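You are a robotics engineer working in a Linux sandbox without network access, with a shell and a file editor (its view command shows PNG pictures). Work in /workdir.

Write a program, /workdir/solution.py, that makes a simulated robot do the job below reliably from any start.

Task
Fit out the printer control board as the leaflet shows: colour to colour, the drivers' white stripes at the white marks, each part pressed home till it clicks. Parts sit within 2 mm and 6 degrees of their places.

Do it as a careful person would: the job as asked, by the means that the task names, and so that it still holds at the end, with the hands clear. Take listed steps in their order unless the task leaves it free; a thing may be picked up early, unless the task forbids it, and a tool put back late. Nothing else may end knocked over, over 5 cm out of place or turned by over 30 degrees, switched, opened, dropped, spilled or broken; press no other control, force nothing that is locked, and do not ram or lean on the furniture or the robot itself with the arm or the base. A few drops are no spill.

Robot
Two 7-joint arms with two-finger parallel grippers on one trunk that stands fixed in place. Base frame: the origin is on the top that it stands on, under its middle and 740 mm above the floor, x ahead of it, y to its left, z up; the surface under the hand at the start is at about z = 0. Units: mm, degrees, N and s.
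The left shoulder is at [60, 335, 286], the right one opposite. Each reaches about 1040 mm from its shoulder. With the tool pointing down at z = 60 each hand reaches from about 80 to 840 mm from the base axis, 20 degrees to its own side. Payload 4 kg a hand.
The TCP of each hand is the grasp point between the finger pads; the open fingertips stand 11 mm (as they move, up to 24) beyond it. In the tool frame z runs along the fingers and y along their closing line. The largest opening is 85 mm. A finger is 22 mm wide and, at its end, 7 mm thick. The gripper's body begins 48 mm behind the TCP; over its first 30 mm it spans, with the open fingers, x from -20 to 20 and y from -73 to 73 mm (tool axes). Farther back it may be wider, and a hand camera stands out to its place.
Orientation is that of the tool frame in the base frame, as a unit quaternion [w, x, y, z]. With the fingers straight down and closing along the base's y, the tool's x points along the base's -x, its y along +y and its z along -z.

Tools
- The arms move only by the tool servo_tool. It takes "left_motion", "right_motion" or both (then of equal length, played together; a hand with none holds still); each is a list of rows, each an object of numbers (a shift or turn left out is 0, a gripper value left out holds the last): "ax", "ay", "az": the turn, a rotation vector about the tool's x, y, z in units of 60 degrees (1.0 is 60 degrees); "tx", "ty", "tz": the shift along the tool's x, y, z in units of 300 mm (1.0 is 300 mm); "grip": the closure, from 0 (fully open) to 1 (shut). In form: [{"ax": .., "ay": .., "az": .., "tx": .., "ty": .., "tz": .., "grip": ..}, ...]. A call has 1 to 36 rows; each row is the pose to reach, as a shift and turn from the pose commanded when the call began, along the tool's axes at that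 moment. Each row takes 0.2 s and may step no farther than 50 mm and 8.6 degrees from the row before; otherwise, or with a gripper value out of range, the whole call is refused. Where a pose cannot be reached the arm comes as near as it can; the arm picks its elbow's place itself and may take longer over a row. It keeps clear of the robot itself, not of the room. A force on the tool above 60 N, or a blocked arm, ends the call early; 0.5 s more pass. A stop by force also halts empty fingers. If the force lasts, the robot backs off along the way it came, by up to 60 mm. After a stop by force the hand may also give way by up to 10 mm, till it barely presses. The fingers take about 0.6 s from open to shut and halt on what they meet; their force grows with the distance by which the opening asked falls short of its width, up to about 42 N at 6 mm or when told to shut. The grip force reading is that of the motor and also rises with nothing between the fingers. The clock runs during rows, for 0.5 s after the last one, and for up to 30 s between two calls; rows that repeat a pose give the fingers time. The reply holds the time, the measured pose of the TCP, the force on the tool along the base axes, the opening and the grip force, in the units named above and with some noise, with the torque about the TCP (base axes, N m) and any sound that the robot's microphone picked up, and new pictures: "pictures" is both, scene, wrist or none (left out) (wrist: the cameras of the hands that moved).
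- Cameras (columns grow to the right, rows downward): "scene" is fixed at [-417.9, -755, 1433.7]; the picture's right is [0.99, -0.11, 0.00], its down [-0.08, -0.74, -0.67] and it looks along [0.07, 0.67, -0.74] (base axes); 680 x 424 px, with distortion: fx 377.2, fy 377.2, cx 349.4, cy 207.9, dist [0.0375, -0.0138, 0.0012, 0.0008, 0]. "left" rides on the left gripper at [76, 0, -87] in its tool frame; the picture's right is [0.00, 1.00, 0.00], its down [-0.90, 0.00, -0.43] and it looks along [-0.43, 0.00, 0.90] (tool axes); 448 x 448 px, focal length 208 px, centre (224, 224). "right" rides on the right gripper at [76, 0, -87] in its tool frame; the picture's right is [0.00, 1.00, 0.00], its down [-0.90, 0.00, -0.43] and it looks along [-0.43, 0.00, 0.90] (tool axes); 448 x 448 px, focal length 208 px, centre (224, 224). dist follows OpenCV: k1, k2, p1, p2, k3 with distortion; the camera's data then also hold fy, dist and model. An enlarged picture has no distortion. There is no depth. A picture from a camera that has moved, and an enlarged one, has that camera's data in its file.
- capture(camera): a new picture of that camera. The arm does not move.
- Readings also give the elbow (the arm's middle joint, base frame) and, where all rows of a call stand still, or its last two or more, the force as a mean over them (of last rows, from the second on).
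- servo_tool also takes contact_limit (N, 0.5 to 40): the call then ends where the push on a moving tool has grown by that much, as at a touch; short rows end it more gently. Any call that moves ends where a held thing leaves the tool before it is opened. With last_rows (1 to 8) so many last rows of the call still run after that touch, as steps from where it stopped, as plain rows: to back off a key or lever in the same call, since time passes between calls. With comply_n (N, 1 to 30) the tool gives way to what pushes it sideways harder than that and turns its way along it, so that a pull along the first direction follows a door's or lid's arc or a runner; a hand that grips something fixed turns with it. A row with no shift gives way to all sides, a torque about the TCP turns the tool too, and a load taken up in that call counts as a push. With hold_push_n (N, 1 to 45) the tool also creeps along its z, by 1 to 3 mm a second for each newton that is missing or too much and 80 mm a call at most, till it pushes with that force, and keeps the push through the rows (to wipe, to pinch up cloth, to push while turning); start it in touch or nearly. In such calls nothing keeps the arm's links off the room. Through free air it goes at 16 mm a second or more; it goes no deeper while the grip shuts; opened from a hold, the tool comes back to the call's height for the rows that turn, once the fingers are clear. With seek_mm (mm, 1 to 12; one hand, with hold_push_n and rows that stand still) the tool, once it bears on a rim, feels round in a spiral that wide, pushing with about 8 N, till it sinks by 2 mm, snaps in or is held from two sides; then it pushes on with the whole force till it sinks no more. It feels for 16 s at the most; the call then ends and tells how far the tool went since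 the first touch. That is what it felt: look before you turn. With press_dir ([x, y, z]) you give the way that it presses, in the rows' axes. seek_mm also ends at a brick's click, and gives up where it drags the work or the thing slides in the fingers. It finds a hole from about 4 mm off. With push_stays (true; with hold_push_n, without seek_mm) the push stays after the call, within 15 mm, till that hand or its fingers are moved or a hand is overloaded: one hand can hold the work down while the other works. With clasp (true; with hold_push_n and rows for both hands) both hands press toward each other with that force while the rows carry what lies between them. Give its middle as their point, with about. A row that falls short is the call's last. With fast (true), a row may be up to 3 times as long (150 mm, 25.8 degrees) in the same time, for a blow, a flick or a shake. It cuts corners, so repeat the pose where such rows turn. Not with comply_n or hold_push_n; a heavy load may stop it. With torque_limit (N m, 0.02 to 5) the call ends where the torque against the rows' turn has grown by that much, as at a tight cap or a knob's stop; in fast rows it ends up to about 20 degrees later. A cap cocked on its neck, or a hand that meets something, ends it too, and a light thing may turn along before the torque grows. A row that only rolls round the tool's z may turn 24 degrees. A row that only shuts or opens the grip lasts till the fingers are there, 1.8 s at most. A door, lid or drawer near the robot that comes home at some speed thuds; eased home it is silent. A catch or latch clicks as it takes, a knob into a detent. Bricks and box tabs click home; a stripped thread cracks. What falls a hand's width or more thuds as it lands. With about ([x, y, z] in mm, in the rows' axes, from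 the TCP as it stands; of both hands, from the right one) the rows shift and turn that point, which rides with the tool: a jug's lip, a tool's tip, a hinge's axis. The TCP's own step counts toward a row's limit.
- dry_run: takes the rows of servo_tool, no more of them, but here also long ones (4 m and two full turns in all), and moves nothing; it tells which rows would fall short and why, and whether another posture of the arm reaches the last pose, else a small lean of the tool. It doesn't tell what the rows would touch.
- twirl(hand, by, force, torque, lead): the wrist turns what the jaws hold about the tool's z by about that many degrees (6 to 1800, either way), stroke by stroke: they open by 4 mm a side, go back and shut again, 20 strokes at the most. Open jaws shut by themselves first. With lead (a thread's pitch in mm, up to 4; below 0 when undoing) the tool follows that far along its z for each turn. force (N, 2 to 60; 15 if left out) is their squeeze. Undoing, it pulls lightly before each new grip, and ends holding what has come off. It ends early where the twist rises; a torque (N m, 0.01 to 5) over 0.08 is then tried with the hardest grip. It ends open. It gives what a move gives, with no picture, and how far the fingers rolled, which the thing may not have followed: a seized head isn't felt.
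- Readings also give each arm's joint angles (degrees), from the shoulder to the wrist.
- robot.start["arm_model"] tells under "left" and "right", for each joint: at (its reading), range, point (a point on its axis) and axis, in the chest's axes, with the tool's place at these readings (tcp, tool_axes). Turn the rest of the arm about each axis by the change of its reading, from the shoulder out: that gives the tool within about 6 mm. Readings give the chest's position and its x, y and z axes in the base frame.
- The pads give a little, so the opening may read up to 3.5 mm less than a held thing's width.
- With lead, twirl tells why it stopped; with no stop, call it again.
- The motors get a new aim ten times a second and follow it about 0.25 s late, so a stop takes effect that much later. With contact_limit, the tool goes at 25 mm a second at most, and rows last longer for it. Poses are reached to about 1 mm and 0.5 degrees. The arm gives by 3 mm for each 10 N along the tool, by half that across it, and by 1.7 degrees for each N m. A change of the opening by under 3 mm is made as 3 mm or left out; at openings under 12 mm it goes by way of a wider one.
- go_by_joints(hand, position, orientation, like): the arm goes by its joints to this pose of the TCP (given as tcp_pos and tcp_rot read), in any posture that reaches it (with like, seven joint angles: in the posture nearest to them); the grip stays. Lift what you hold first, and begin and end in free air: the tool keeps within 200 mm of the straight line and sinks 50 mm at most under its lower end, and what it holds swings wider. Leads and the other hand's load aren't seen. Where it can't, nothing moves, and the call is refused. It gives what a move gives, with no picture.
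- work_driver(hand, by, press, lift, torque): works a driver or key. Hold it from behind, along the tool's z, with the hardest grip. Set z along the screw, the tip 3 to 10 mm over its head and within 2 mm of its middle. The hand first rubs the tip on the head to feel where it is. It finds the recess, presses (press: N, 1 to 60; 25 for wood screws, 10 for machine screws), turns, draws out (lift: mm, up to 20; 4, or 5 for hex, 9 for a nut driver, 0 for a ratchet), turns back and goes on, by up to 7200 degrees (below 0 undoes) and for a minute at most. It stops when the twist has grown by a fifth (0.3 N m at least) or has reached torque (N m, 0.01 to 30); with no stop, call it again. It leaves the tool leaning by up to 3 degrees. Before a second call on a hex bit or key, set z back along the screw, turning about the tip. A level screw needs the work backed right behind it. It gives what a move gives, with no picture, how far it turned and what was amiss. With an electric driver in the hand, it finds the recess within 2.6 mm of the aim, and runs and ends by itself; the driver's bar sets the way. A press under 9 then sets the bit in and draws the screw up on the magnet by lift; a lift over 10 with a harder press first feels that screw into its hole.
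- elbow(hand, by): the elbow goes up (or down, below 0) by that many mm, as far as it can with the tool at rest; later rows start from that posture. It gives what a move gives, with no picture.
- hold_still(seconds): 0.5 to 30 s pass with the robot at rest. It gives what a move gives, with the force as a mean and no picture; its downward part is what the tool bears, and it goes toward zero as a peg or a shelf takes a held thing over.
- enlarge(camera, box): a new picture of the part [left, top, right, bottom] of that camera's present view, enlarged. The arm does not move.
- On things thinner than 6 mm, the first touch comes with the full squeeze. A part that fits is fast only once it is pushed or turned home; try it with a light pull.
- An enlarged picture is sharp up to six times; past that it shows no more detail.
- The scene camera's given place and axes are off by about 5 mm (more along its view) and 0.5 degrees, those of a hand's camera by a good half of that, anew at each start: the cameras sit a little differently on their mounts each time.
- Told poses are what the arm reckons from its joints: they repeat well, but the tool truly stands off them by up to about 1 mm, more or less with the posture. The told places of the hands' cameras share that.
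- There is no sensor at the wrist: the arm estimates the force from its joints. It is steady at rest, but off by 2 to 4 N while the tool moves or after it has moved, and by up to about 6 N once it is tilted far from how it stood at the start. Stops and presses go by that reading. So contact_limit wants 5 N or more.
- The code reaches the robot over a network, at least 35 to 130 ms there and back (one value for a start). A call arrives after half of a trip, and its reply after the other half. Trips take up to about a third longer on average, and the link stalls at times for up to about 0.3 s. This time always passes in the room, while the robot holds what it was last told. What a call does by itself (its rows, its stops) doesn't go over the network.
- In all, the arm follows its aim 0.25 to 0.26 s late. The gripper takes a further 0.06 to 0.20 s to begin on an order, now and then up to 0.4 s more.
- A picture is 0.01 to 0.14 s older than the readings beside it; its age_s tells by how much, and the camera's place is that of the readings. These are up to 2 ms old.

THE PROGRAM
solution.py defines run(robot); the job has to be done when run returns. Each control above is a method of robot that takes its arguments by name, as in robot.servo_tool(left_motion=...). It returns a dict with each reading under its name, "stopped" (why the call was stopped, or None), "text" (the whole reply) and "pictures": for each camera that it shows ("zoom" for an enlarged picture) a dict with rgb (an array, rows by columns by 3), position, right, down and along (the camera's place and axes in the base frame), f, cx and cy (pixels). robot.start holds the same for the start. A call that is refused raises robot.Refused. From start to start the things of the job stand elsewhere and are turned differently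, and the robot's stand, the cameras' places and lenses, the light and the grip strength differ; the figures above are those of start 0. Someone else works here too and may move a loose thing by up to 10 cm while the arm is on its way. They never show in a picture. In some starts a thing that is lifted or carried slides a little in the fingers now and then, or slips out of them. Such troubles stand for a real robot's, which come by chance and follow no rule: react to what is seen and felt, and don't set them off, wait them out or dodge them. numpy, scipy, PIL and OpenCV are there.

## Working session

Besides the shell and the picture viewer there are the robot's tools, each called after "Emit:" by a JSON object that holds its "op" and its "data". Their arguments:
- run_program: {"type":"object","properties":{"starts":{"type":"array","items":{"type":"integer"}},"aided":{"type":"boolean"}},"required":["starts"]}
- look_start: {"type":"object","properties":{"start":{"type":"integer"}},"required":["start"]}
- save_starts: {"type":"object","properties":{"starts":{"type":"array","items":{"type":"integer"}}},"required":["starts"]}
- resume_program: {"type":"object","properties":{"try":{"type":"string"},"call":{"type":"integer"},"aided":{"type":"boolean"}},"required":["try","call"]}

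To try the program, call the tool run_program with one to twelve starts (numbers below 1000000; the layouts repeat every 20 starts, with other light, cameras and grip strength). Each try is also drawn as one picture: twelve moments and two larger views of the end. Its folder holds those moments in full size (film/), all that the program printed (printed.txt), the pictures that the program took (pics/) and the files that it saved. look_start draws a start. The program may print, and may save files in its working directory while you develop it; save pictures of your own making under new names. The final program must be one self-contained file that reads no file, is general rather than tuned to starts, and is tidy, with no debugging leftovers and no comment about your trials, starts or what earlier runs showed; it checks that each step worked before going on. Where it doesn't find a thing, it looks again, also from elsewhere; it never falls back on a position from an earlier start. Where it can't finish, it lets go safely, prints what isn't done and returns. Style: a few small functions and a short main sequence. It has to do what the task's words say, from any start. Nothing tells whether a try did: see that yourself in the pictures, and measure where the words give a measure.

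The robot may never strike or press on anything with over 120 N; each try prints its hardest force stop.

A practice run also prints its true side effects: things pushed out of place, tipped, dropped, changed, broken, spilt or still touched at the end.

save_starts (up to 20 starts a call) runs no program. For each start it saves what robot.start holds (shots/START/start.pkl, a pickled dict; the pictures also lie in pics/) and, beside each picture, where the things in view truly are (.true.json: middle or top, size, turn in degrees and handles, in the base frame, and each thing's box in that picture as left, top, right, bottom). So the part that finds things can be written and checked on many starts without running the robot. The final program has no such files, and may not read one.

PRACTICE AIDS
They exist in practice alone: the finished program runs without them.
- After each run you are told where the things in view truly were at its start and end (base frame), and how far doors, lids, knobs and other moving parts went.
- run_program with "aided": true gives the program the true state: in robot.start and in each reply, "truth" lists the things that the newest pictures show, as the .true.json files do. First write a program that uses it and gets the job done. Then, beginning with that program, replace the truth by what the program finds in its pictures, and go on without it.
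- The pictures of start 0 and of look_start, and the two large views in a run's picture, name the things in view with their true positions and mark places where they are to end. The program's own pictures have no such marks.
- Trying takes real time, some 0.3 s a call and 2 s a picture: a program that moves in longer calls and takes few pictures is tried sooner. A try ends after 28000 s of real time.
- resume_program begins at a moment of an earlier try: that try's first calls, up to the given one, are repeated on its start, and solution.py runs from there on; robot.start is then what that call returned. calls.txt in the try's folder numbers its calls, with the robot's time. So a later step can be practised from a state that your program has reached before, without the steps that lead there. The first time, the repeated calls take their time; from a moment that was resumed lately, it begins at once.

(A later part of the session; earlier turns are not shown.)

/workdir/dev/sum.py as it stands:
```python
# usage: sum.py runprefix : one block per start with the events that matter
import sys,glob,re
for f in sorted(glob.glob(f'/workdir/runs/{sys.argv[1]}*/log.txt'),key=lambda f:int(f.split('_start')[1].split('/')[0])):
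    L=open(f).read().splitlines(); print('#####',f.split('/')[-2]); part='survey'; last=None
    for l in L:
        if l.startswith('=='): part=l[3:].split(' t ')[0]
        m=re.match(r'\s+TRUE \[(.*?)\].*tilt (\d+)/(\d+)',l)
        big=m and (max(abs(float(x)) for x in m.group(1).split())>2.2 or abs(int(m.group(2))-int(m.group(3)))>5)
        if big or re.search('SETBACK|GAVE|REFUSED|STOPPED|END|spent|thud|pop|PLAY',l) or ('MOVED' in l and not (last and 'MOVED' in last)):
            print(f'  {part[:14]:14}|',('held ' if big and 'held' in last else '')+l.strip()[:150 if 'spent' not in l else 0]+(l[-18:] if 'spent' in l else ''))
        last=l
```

```bash
cd /workdir; python3 dev/sum.py 020 | cut -c1-175; sort -k3 -n /tmp/mem.log | grep Mem | tail -1
```

```text
##### 020_start0
  red fuse      | MOVED blue fuse [236.0, -335.0, 10.0] 34.0 90 -> [234.0, -346.0, 10.0] -176.0 90 t 622.9 624.1
  blue fuse     | TRUE [-2.6 -7.   0.5] yaw -107 tilt 90/90
  blue fuse     | SETBACK the blue fuse is not where it was t 665.3
  blue fuse     | MOVED green terminal block [263.0, -237.0, 14.0] -44.0 90 -> [266.0, -239.0, 14.0] -44.0 90 t 718.6 720.4
  blue fuse     | held TRUE [-1.5  0.1  2.7] yaw -89 tilt 1/0
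  blue fuse     | held TRUE [-1.6  0.1  2.6] yaw -88 tilt 0/0
  blue fuse     | held TRUE [-2.6  0.1  2.5] yaw -89 tilt 0/0
  green terminal| TRUE [-4.  -3.1  0.5] yaw -44 tilt 90/90
  green terminal| SETBACK the green terminal block is not where it was t 816.9
  orange termina| TRUE [-1.3 -5.5  0.5] yaw 88 tilt 90/90
  orange termina| SETBACK the orange terminal block is not where it was t 953.1
  teal fan bridg| END t 1158.3 real 1854
  teal fan bridg| )} cpu 214 rss 413
##### 020_start2
  red driver    | PLAY FAILED left [ 272.2  -171.8    59.75 -148.2     0.46    0.35    0.  ] [ 272.3  -171.6    56.35 -148.2     0.46    0.35    0.  ] [ 80.4  48.1  23.
  blue heatsink | PLAY FAILED left [ 320.5  -142.7    66.05   31.94   -1.09   -0.05   -0.  ] [ 320.4  -142.4    62.15   31.94   -1.02    0.17   -0.  ] [ 44.1  49.7 -30.
  red fuse      | held TRUE [-1.   0.7  2.3] yaw 32 tilt 0/1
  teal fan bridg| END t 1166.8 real 1917
  teal fan bridg| )} cpu 153 rss 423
##### 020_start3
  yellow driver | HEARD pop t 419.7
  yellow driver | PLAY FAILED left [ 290.7  -253.5    59.95   87.89    0.06    1.05    0.  ] [ 290.8  -253.5    56.25   87.89    0.06    1.05    0.  ] [66.6 56.2 -3.2 6
  red heatsink  | PLAY FAILED left [ 292.6  -169.4    66.35   87.57   -0.58    0.55   -0.  ] [ 292.6  -169.     62.55   87.73   -0.58    0.56   -0.  ] [62.7 46.8 -4.  8
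  red heatsink  | TRUE [ 0.4 -2.9  1.6] yaw 178 tilt 0/0
  red fuse      | SETBACK there is no way to take the red fuse t 630.5
  red fuse      | SETBACK there is no way to take the red fuse t 630.5
  red fuse      | SETBACK there is no way to take the red fuse t 630.5
  red fuse      | SETBACK there is no way to take the red fuse t 630.5
  red fuse      | SETBACK there is no way to take the red fuse t 630.5
  red fuse      | SETBACK there is no way to take the red fuse t 630.5
  red fuse      | SETBACK there is no way to take the red fuse t 630.5
  red fuse      | SETBACK there is no way to take the red fuse t 630.5
  red fuse      | SETBACK there is no way to take the red fuse t 630.5
  red fuse      | SETBACK there is no way to take the red fuse t 630.5
  red fuse      | GAVE UP red fuse
  blue fuse     | MOVED red fuse [212.0, -449.0, 10.0] -68.0 90 -> [216.0, -458.0, 10.0] 45.0 90 t 680.1 681.7
  orange termina| TRUE [ 0.6 -2.6  0.5] yaw -79 tilt 90/90
  orange termina| SETBACK the orange terminal block is not where it was t 846.1
  orange termina| MOVED driver parts board [298.0, 9.0, 7.0] -91.0 0 -> [302.0, 9.0, 7.0] -90.0 0 t 938.9 940.1
  teal fan bridg| END t 1134.1 real 1896
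  teal fan bridg| )} cpu 232 rss 418
##### 020_start4
  red heatsink  | PLAY FAILED left [ 337.4  -109.78   65.15 -167.      0.18    0.82    0.  ] [ 336.9  -109.2    61.95 -166.9     0.21    0.78   -0.  ] [ 43.   46.9 -25.
  red fuse      | MOVED blue fuse [323.0, -355.0, 10.0] 43.0 90 -> [317.0, -355.0, 10.0] 119.0 90 t 639.0 640.2
  green terminal| MOVED orange terminal block [261.0, -291.0, 15.0] 20.0 90 -> [264.0, -291.0, 15.0] 20.0 90 t 807.3 808.4
  green terminal| TRUE [ 0.8 -1.3 -3.6] yaw -167 tilt 0/0
  purple radio m| TRUE [-0.3  1.2 -0.9] yaw 52 tilt 39/0
  purple radio m| SETBACK the purple radio module is not where it was t 921.6
  teal fan bridg| END t 1080.9 real 1775
  teal fan bridg| )} cpu 128 rss 418
##### 020_start5
  red driver    | SETBACK the fingers have no room at the place of the red driver t 220.5
  green driver  | HEARD pop t 345.3
  blue driver   | SETBACK the fingers have no room at the place of the blue driver t 389.1
  blue driver   | TRUE [-0.1  1.6 -2.9] yaw -90 tilt 0/0
  yellow heatsin| PLAY FAILED right [317.9   -9.3   66.65 -90.73   0.37   5.76   0.  ] [318.3   -9.3   63.05 -90.73   0.29   5.51  -0.  ] [ 39.3  33.4 -12.6 116.3   8. 
  red fuse      | SETBACK there is no way to take the red fuse t 779.2
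  red fuse      | SETBACK there is no way to take the red fuse t 779.2
  red fuse      | SETBACK there is no way to take the red fuse t 779.2
  red fuse      | SETBACK there is no way to take the red fuse t 779.2
  red fuse      | SETBACK there is no way to take the red fuse t 779.2
  red fuse      | SETBACK there is no way to take the red fuse t 779.2
  red fuse      | SETBACK there is no way to take the red fuse t 779.2
  red fuse      | SETBACK there is no way to take the red fuse t 779.2
  red fuse      | SETBACK there is no way to take the red fuse t 779.2
  red fuse      | SETBACK there is no way to take the red fuse t 779.2
  red fuse      | GAVE UP red fuse
  blue fuse     | held TRUE [ 1.8 -0.3  3.2] yaw 89 tilt 5/0
  blue fuse     | held TRUE [2.  0.3 3.4] yaw 89 tilt 5/1
  blue fuse     | TRUE [  2.6 -15.6  -9.3] yaw 5 tilt 90/0
  blue fuse     | SETBACK the blue fuse is not in its place t 861.6
  green terminal| MOVED red fuse [286.0, -177.0, 10.0] 35.0 90 -> [288.0, -172.0, 11.0] -160.0 90 t 961.6 962.7
  green terminal| held TRUE [-0.1  0.3  3.5] yaw -91 tilt 1/0
  green terminal| held TRUE [-0.1 -0.3  3.4] yaw -91 tilt 1/2
  orange termina| TRUE [1.5 2.4 0.5] yaw -121 tilt 90/90
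  orange termina| SETBACK the orange terminal block is not where it was t 1029.4
  orange termina| PLAY FAILED left [ 381.1  -123.3    47.05   90.16   -0.24    0.08   -0.  ] [ 379.9  -122.4    44.15   90.16   -0.08   -0.08    0.  ] [52.9 49.2 -3.1 8
  orange termina| MOVED fan bridge [400.0, -180.0, 14.0] -101.0 0 -> [403.0, -180.0, 14.0] -102.0 0 t 1100.8 1102.0
  orange termina| TRUE [-1.4  3.1  1.5] yaw -152 tilt 90/90
  orange termina| SETBACK the orange terminal block is not where it was t 1115.0
  teal fan bridg| END t 1339.5 real 2186
  teal fan bridg| )} cpu 286 rss 408
##### 020_start7
  blue driver   | PLAY FAILED left [ 273.65 -310.08   59.3    99.04   -0.38    6.27    0.  ] [ 273.5  -310.     55.45   99.1    -0.32    6.2    -0.  ] [ 62.7  60.9 -20.
  yellow driver | PLAY FAILED left [ 246.55 -314.92   59.15 -170.74    1.15    0.31   -0.  ] [ 246.   -314.7    55.95 -170.71    1.08    0.6    -0.  ] [ 75.9  62.2   5.
  blue heatsink | TRUE [-0.7  0.3 -0.5] yaw -27 tilt 0/90
  blue heatsink | TRUE [ 0.   0.1 -0.5] yaw -90 tilt 0/90
  blue heatsink | held TRUE [0.1 0.3 0.5] yaw -40 tilt 90/0
  blue heatsink | held TRUE [0.1 0.3 0.3] yaw 15 tilt 90/0
  blue heatsink | TRUE [ 1.7 -0.6  1. ] yaw 97 tilt 90/0
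  blue heatsink | PLAY FAILED right [ 273.91 -309.97   78.09 -170.54   -0.     -0.     -0.  ] [ 280.4  -308.9    84.75 -170.48   -0.1    -1.14    0.  ] [-47.5  58.9 -92
  blue heatsink | TRUE [-3.9  1.2  0.3] yaw 79 tilt 90/0
  blue heatsink | SETBACK the blue heatsink is not in its place t 667.9
  blue heatsink | TRUE [-1.7 -0.7 -2.3] yaw 79 tilt 90/90
  blue heatsink | PLAY FAILED right [ 273.89 -310.14   78.04 -170.54   -0.     -0.      0.  ] [ 277.3  -309.9    84.45 -170.48   -0.29   -0.67    0.  ] [-48.2  57.9 -92
  yellow heatsin| SETBACK the fingers missed the yellow heatsink t 824.9
  yellow heatsin| TRUE [55.3 -3.6  0. ] yaw -101 tilt 0/0
  yellow heatsin| SETBACK the yellow heatsink is not where it was t 832.4
  green terminal| MOVED driver parts board [305.0, -40.0, 7.0] -87.0 0 -> [310.0, -41.0, 7.0] -87.0 0 t 1081.9 1083.2
  orange termina| PLAY FAILED left [ 306.2  -247.62   59.95   99.29   -0.25    0.2     0.  ] [ 306.5  -248.3    56.65   99.82   -0.32    0.03    0.  ] [  92.2   70.2   
  purple radio m| SETBACK the purple radio module does not go in t 1323.7
  purple radio m| MOVED fan bridge [383.0, -571.0, 14.0] 91.0 0 -> [391.0, -566.0, 14.0] 92.0 0 t 1351.9 1353.0
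  purple radio m| held TRUE [-0.3  0.5  0.7] yaw -170 tilt 6/0
  purple radio m| held TRUE [-0.5  0.8  0.4] yaw -170 tilt 6/0
  teal fan bridg| SETBACK there is no way to take the teal fan bridge t 1409.3
  teal fan bridg| SETBACK there is no way to take the teal fan bridge t 1409.3
  teal fan bridg| SETBACK there is no way to take the teal fan bridge t 1409.3
  teal fan bridg| SETBACK there is no way to take the teal fan bridge t 1409.3
  teal fan bridg| SETBACK there is no way to take the teal fan bridge t 1409.3
  teal fan bridg| SETBACK there is no way to take the teal fan bridge t 1409.3
  teal fan bridg| SETBACK there is no way to take the teal fan bridge t 1409.3
  teal fan bridg| SETBACK there is no way to take the teal fan bridge t 1409.3
  teal fan bridg| SETBACK there is no way to take the teal fan bridge t 1409.3
  teal fan bridg| SETBACK there is no way to take the teal fan bridge t 1409.3
  teal fan bridg| GAVE UP teal fan bridge
  teal fan bridg| END t 1426.8 real 2302
  teal fan bridg| )} cpu 236 rss 413
##### 020_start9
  red driver    | PLAY FAILED right [ 370.81   31.18   66.36 -166.3     0.      0.      0.  ] [ 369.5    30.6    63.35 -166.45   -0.2     0.25    0.  ] [ 40.2  40.6 -14
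  blue heatsink | SETBACK the fingers missed the blue heatsink t 545.3
  blue heatsink | TRUE [-73.3 -31.8   0. ] yaw -42 tilt 0/0
  blue heatsink | SETBACK the blue heatsink is not where it was t 553.3
  blue fuse     | held TRUE [-0.1  0.2  0.5] yaw -166 tilt 6/0
  orange termina| STOPPED stopped in row 3 (right hand): the held thing left the tool; the commanded pose is now the measured one t 912.8
  orange termina| SETBACK the orange terminal block slipped out t 917.1
  orange termina| TRUE [ 4.8  6.5 -0.6] yaw 58 tilt 90/90
  orange termina| SETBACK the orange terminal block is not where it was t 1010.1
  teal fan bridg| END t 1251.0 real 1954
  teal fan bridg| )} cpu 194 rss 413
##### 020_start16
  red driver    | PLAY FAILED left [ 316.73 -236.35   58.63   82.64   -0.02    0.32   -0.  ] [ 316.4  -236.4    55.25   82.71    0.08    0.09    0.  ] [62.9 56.2 -5.7 6
  red heatsink  | PLAY FAILED left [ 315.4  -236.3    66.85   83.03   -0.68    0.45   -0.  ] [ 315.5  -236.     62.55   83.03   -0.68    0.45   -0.  ] [62.1 55.2 -8.1 6
  green heatsink| PLAY FAILED left [ 312.1  -264.     65.25   82.58   -0.27    0.43   -0.  ] [ 311.9  -263.8    61.65   82.46   -0.28    0.55   -0.  ] [62.9 58.9 -9.8 5
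  blue heatsink | PLAY FAILED left [ 308.9  -289.55   66.43   82.78   -0.57    5.77    0.  ] [ 308.2  -289.6    63.25   83.02   -0.67    5.64    0.  ] [ 62.1  58.8 -12.
  red fuse      | SETBACK there is no way to take the red fuse t 650.2
  red fuse      | SETBACK there is no way to take the red fuse t 650.2
  red fuse      | SETBACK there is no way to take the red fuse t 650.2
  red fuse      | SETBACK there is no way to take the red fuse t 650.2
  red fuse      | SETBACK there is no way to take the red fuse t 650.2
  red fuse      | SETBACK there is no way to take the red fuse t 650.2
  red fuse      | SETBACK there is no way to take the red fuse t 650.2
  red fuse      | SETBACK there is no way to take the red fuse t 650.2
  red fuse      | SETBACK there is no way to take the red fuse t 650.2
  red fuse      | SETBACK there is no way to take the red fuse t 650.2
  red fuse      | GAVE UP red fuse
  blue fuse     | MOVED green terminal block [233.0, -450.0, 19.0] -90.0 0 -> [233.0, -453.0, 19.0] -90.0 0 t 700.6 701.6
  green terminal| SETBACK the fingers missed the green terminal block t 776.5
  teal fan bridg| END t 1012.4 real 1735
  teal fan bridg| )} cpu 160 rss 428
Mem:            3984        2745         981          13         483        1239
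```

```bash
cd /workdir && ls && wc -l src/*.py && cat build.sh && ls dev
```

```text
build.sh
dev
pics
runs
shots
solution.py
src
start0
   53 src/a_geom.py
  209 src/b_shapes.py
  215 src/c_vision.py
  160 src/d_find.py
  281 src/e_arm.py
  140 src/f_grasp.py
  301 src/g_bench.py
  302 src/h_work.py
 1661 total
#!/bin/sh
cd /workdir && cat src/[a-z]_*.py "$@" > solution.py && python3 -m py_compile solution.py && rm -rf __pycache__
case.py
dbg.py
dbg2.py
dbg3.py
ed.py
edge0.py
exp1.py
exp2.py
exp3.py
exp4.py
exp5.py
exp6.py
geo_board.py
geo_parts.py
lib0.py
load.py
m.png
m2.png
m3.png
m_a0.png
m_a1.png
m_b0.png
m_b1.png
mkcase.py
mm.py
mont.py
o0.png
o1.png
o2.png
o3.png
o_drv0.png
o_drv1.png
o_drv2.png
o_drv3.png
o_fan0.png
o_fan1.png
o_fan10.png
o_fan11.png
o_fan12.png
o_fan13.png
o_fan14.png
o_fan2.png
o_fan3.png
o_fan4.png
o_fan5.png
o_fan6.png
o_fan7.png
o_fan8.png
o_fan9.png
o_fuse0.png
o_fuse1.png
o_fuse2.png
o_gtb0.png
o_gtb1.png
o_gtb2.png
o_hs0.png
o_hs1.png
o_hs2.png
o_hs3.png
o_hs4.png
o_otb0.png
o_otb1.png
o_otb2.png
o_otb3.png
o_radio0.png
o_radio1.png
o_radio2.png
o_radio3.png
o_radio4.png
pm.py
rect.py
sum.py
t1.py
t_blk.py
t_blk2.py
t_fan.py
t_find.py
t_grasp.py
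t_hold.py
t_look.py
t_marg.py
t_mask.py
t_plan.py
t_room.py
t_scene.py
t_spot.py
t_tray.py
tr.py
```

```bash
cd /workdir && cat src/h_work.py
```

```text
# ---------------------------------------------------------------- handling the parts

FIRM_PUSH, HARD_PUSH = 28, 53  # N: with the part in the fingers; with the fingertips on top of it


def look_down(bench, arm, point, yaw, radius, opening):
    """An enlarged picture of a point from close above it, with the hand turned to this yaw if it can be."""
    T = arm.over(tool_pose(point, yaw))
    bench.make_room(arm)
    if arm.awkwardness(T) < np.inf and clearance(hand_boxes(opening), T, bench.bodies())[0] > 8 and arm.reaches(T):
        bench.go(arm, T, opening)
    else:
        bench.go_look(arm, point, 175, (-15, 0, 15))
    return arm.zoom(point, radius)


def locate(bench, part, T, view, span):
    """The part's pose in this view, near T and at that height, and how well its edges match."""
    view = bench.blocked(view, part)
    found = search(part.shape, T, view, span, np.arange(-2, 3) * 35 / part.radius)
    found = shifted(found, view.on_plane(view.project(apply(found, part.middle)), apply(T, part.middle)[2]) - apply(found, part.middle))
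    found = fit(part.shape, found, [view], (2, 2, 0.05, 0.05, 0.05, 4))
    return found, edge_match(part.shape, found, [view])


def wrong_way_round(bench, part, T, view):
    """Does the picture show the part turned by half a turn, where that matters?"""
    return len(part.turns) == 1 and bench.likeness(part, T @ pose(turn=(0, 0, 180)), view) > bench.likeness(part, T, view) + 0.04


def confirm(bench, grasp):
    """Look at the part once more with the hand that is to take it, and set the grasp by that picture."""
    arm, part = grasp.arm, grasp.part
    view = look_down(bench, arm, part.centre(), yaw_of(part.T @ grasp.G), part.radius + 22, grasp.opening)
    T, match = locate(bench, part, part.T, view, 5)
    if match < 0.35 or bench.likeness(part, T, view) < 0.42:
        part.lose(part.centre())
        raise Setback(f"the {part.name} is not where it was")
    if wrong_way_round(bench, part, T, view):
        part.T = T @ pose(turn=(0, 0, 180))
        raise Setback(f"the {part.name} lies the other way round")
    part.T = T
    track_trays(bench, view)
    grasp = Grasp(arm, part, grasp.facing, T, grasp.goal, grasp.final, bench.bodies(part))
    if grasp.cost == np.inf:
        raise Setback(f"the fingers have no room at the {part.name}")
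    return grasp


def lower(arm, T, beyond=0):
    """Go down to T, or so far beyond it, till something is touched; gives the height left over T."""
    for limit in (6, 9):
        if (arm.aim - T)[2, 3] > 9:
            arm.move(shifted(T, 7 * UP), step=5, contact_limit=limit + 3)
        if (arm.aim - T)[2, 3] < 9:
            arm.move(shifted(T, -beyond * UP), step=1.5, settle=1, contact_limit=limit)
        if (arm.tool - T)[2, 3] < 1.5 or limit == 9:
            return (arm.tool - T)[2, 3]
        arm.move(shifted(arm.aim, 3 * UP))


def rise(arm):
    arm.move(shifted(arm.aim, 12 * UP), step=6)
    arm.move(arm.over(arm.aim), step=20)


def pick(bench, grasp):
    """Take the part and lift it clear."""
    arm, part, T = grasp.arm, grasp.part, grasp.start @ grasp.G
    bench.go(arm, arm.over(T), grasp.opening)
    if abs(arm.width - grasp.opening) > 1.5:
        arm.grip(grasp.opening)
    if lower(arm, T, 2 * grasp.touch) < 1.5:
        if arm.reply["stopped"]:
            arm.move(shifted(arm.aim, 1.1 * UP))
        arm.grip(0)
        if -4 < arm.width - grasp.width < 1.5:
            arm.grasp, arm.held = grasp, inv(shifted(T, (arm.tool - T)[2, 3] * UP)) @ grasp.start
            part.T = None
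            return rise(arm)
        arm.grip(grasp.opening)
    rise(arm)
    raise Setback(f"the fingers missed the {part.name}")


def release(arm):
    """Ease off the push, open the fingers a little and rise."""
    grasp, arm.grasp = arm.grasp, None
    arm.move(shifted(arm.tool, -0.8 * UP), step=2, settle=1)
    arm.grip(grasp.width + 5)
    rise(arm)


def set_down(bench, arm, T):
    """Lay the held part down at this pose and let go."""
    part, tool = arm.grasp.part, T @ arm.grasp.G
    bench.go(arm, arm.over(tool))
    lower(arm, tool, 3)
    arm.check_hold()
    part.T, part.last_seen = T, apply(T, part.middle)
    release(arm)


def track_held(arm, view):
    """Measure the part in the fingers; it is taken to have slid only where the picture clearly says so."""
    shape, T = arm.grasp.part.shape, arm.tool @ arm.held
    ray, across = unit(apply(T, arm.grasp.part.middle) - view.T[:3, 3]), arm.tool[:3, 1]
    axes = np.linalg.qr(np.c_[across, ray, np.cross(across, ray)])[0]
    view.blockers = view.blockers[:1]
    near = fit(shape, T, [view], (0.5, 0.3, 1, 1.5, 0.7, 0.7), axes=axes, reaches=(3, 2, 2))
    if edge_match(shape, near, [view]) > 0.2:
        arm.held = inv(arm.tool) @ near


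def take_aim(bench, arm, span):
    """Measure the held part and the board in one picture; True if the board is about where it was."""
    part = arm.grasp.part
    arm.check_hold()
    view = arm.zoom((apply(arm.tool @ arm.held, part.middle) + apply(bench.board @ part.seat, part.middle)) / 2, max(48, 1.2 * part.radius))
    track_held(arm, view)
    return track_board(bench, view, span)


def push(bench, arm, rest, limit, depth):
    """Press straight down, yielding sideways, till the part clicks, the force is reached or the tool has sunk so deep."""
    floor = arm.tool[2, 3] - depth
    for _ in range(40):
        force = arm.force - rest
        if bench.clicked() or force[2] > limit or arm.tool[2, 3] < floor:
            return
        arm.send([shifted(arm.aim, (*np.clip(0.2 * force[:2], -1, 1), -np.clip((limit - force[2]) / 4, 1, 2.5)))] * 2)
        if arm.reply["stopped"]:
            return


def hover(bench, arm, seat):
    """Bring the held part over its seat (given in the board's frame), wherever the board now stands."""
    for _ in range(4):
        if arm.awkwardness(bench.board @ seat @ inv(arm.held)) == np.inf:
            break
        bench.go(arm, arm.over(bench.board @ seat @ inv(arm.held)))
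        if not take_aim(bench, arm, 8):
            look_for_board(bench, arm, [bench.board[:3, 3]] * 3)
        elif gap(arm.tool, arm.over(bench.board @ seat @ inv(arm.held)))[0] < 12:
            return
    raise Setback(f"the {arm.grasp.part.name} cannot be brought to its place")


def insert(bench, arm, seat):
    """Set the held part into its seat and push it in."""
    grasp, part = arm.grasp, arm.grasp.part

    def at(height):
        return shifted(bench.board @ seat, height * UP) @ inv(arm.held)

    hover(bench, arm, seat)
    for tries, (x, y) in enumerate(((0, 0), (0, 0), (0.9, 0), (-0.9, 0), (0, 0.9), (0, -0.9))):
        if clearance(hand_sweep(grasp.width, grasp.width + 4), at(grasp.spare + 1.5), bench.bodies(part))[0] < 0:
            raise Setback(f"the fingers have no room at the place of the {part.name}")
        if lower(arm, at(part.travel + 4)) > 1.5:
            arm.move(shifted(arm.aim, 4 * UP))
        if not take_aim(bench, arm, 2.5):
            hover(bench, arm, seat)
            lower(arm, at(part.travel + 4))
        offset = np.r_[unit(arm.tool[:2, 1]) @ [[y, -x], [x, y]], 0]
        arm.move(shifted(at(part.travel + 2), offset), settle=1, contact_limit=10)
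        rest = arm.force
        arm.move(shifted(at(-1.5), offset), step=1.5, contact_limit=7)
        push(bench, arm, rest, 11 + 3 * tries, part.travel + 3)
        arm.check_hold()
        height = (arm.tool - at(0))[2, 3]
        if bench.clicked() or height < part.travel - 1.5 or not part.travel:
            push(bench, arm, rest, FIRM_PUSH, max(height, 0) + 0.5)
            part.inserted, part.proud = True, max(0, (arm.tool - at(0))[2, 3])
            return release(arm)
        if tries == 0:
            ray = arm.held[:3, 3] - arm.mount[:3, 3]
            arm.held = shifted(arm.held, ray * (part.travel - height) / (arm.tool[2, :3] @ ray))
        arm.move(at(part.travel + 4), step=4)
    rise(arm)
    raise Setback(f"the {part.name} does not go in")


def check_seat(bench, arm, part, yaw):
    """Look whether the part stands in its place, the right way round; if not, it counts as loose again."""
    part.proud *= not bench.clicked()
    view = look_down(bench, arm, apply(bench.board @ part.seat, part.middle), yaw, part.radius + 30, 0)
    if not track_board(bench, view, 4):
        look_for_board(bench, arm, [bench.board[:3, 3]] * 3)
        raise Setback("the control board has moved")
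    seat = bench.part_pose(part)
    T, match = (seat, 1) if bench.clicked() else locate(bench, part, seat, view, 3)
    distance, angle = gap(T, seat)
    if match < 0.3:
        part.lose(seat[:3, 3])
    elif wrong_way_round(bench, part, T, view):
        part.inserted, part.T = False, T @ pose(turn=(0, 0, 180))
    elif distance > 2.5 + 0.4 * part.proud or angle > 6:
        part.inserted, part.T = False, T
    if not part.inserted:
        raise Setback(f"the {part.name} is not in its place")


def press_home(bench, arm, part):
    """Press on the part with the shut fingertips till it clicks."""
    def on_top(yaw):
        return bench.board @ part.seat @ tool_pose((0, 0, part.top + tip_length(0)), yaw)

    yaw = min(range(0, 360, 90), key=lambda yaw: arm.awkwardness(on_top(yaw)) + gap(on_top(yaw), arm.tool)[1] / 200
              + 5 * (clearance(hand_boxes(0), on_top(yaw), bench.bodies(part))[0] < 1.5))
    check_seat(bench, arm, part, yaw_of(on_top(yaw)))
    bench.go(arm, arm.over(on_top(yaw)), 0)
    rest = arm.force
    if lower(arm, shifted(on_top(yaw), (part.proud + 3) * UP), part.proud + 5) < 1.5:
        push(bench, arm, rest, HARD_PUSH, part.proud + 5)
    part.proud = np.clip((arm.tool - on_top(yaw))[2, 3], 0, part.travel + 2)
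    arm.move(shifted(on_top(yaw), 15 * UP), step=6)
    rise(arm)


def carry(bench, grasp):
    """Take the part and bring it to the grasp's goal; where that fails, lay it back."""
    arm, part, seat = grasp.arm, grasp.part, inv(bench.board) @ grasp.goal
    part.failed_grasps.append(grasp)
    bench.make_room(arm)
    if not (arm.reaches(grasp.start @ grasp.G) and arm.reaches(grasp.goal @ grasp.G)):
        raise Setback(f"the {arm.side} arm does not reach the {part.name}")
    part.failed_grasps.pop()
    grasp = confirm(bench, grasp)
    part.failed_grasps.append(grasp)
    try:
        pick(bench, grasp)
        insert(bench, arm, seat) if grasp.final else set_down(bench, arm, grasp.goal)
        part.failed_grasps.pop()
    finally:
        let_go(bench, arm)


def let_go(bench, arm):
    """Whatever the hand still holds goes back to where it was taken."""
    for _ in range(3):
        with contextlib.suppress(Setback, bench.robot.Refused):
            if arm.grasp:
                arm.check_hold()
                set_down(bench, arm, arm.grasp.start)
    if arm.grasp:
        lower(arm, shifted(arm.aim, -arm.aim[2, 3] * UP))
        arm.grasp.part.lose(arm.tool[:3, 3])
        release(arm)


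def advance(bench, part):
    """Take the part one step further, from wherever it now is."""
    arm = next((arm for arm in bench.arms if not arm.parked), bench.arms[0])
    if not part.inserted:
        if part.T is None:
            find_part(bench, part)
        carry(bench, plan(bench, part))
    elif bench.clicked():
        check_seat(bench, arm, part, yaw_of(arm.tool))
        part.done = True
    else:
        press_home(bench, arm, part)
        part.presses += 1
        if not bench.clicked() and part.presses % 2 == 0:
            part.inserted, part.T = False, shifted(bench.board @ part.seat, part.proud * UP)


def fit_part(bench, part):
    for _ in range(20):
        with contextlib.suppress(Setback, bench.robot.Refused):
            advance(bench, part)
        if part.done:
            return
    raise Setback(f"the {part.name} could not be fitted")


def persist(bench, tries, step, *arguments):
    """Run a step, again after each setback."""
    for left in reversed(range(tries)):
        try:
            return step(bench, *arguments)
        except Setback:
            if not left:
                raise


def run(robot):
    bench = Bench(robot)
    try:
        survey(bench)
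        for part in bench.parts:
            fit_part(bench, part)
    except (Setback, robot.Refused) as setback:
        print(f"Stopped: {setback}. Not fitted:", ", ".join(part.name for part in bench.parts if not part.done))
    for arm in bench.arms:
        try:
            arm.park(bench.bodies())
        except (Setback, robot.Refused):
            rise(arm)
```

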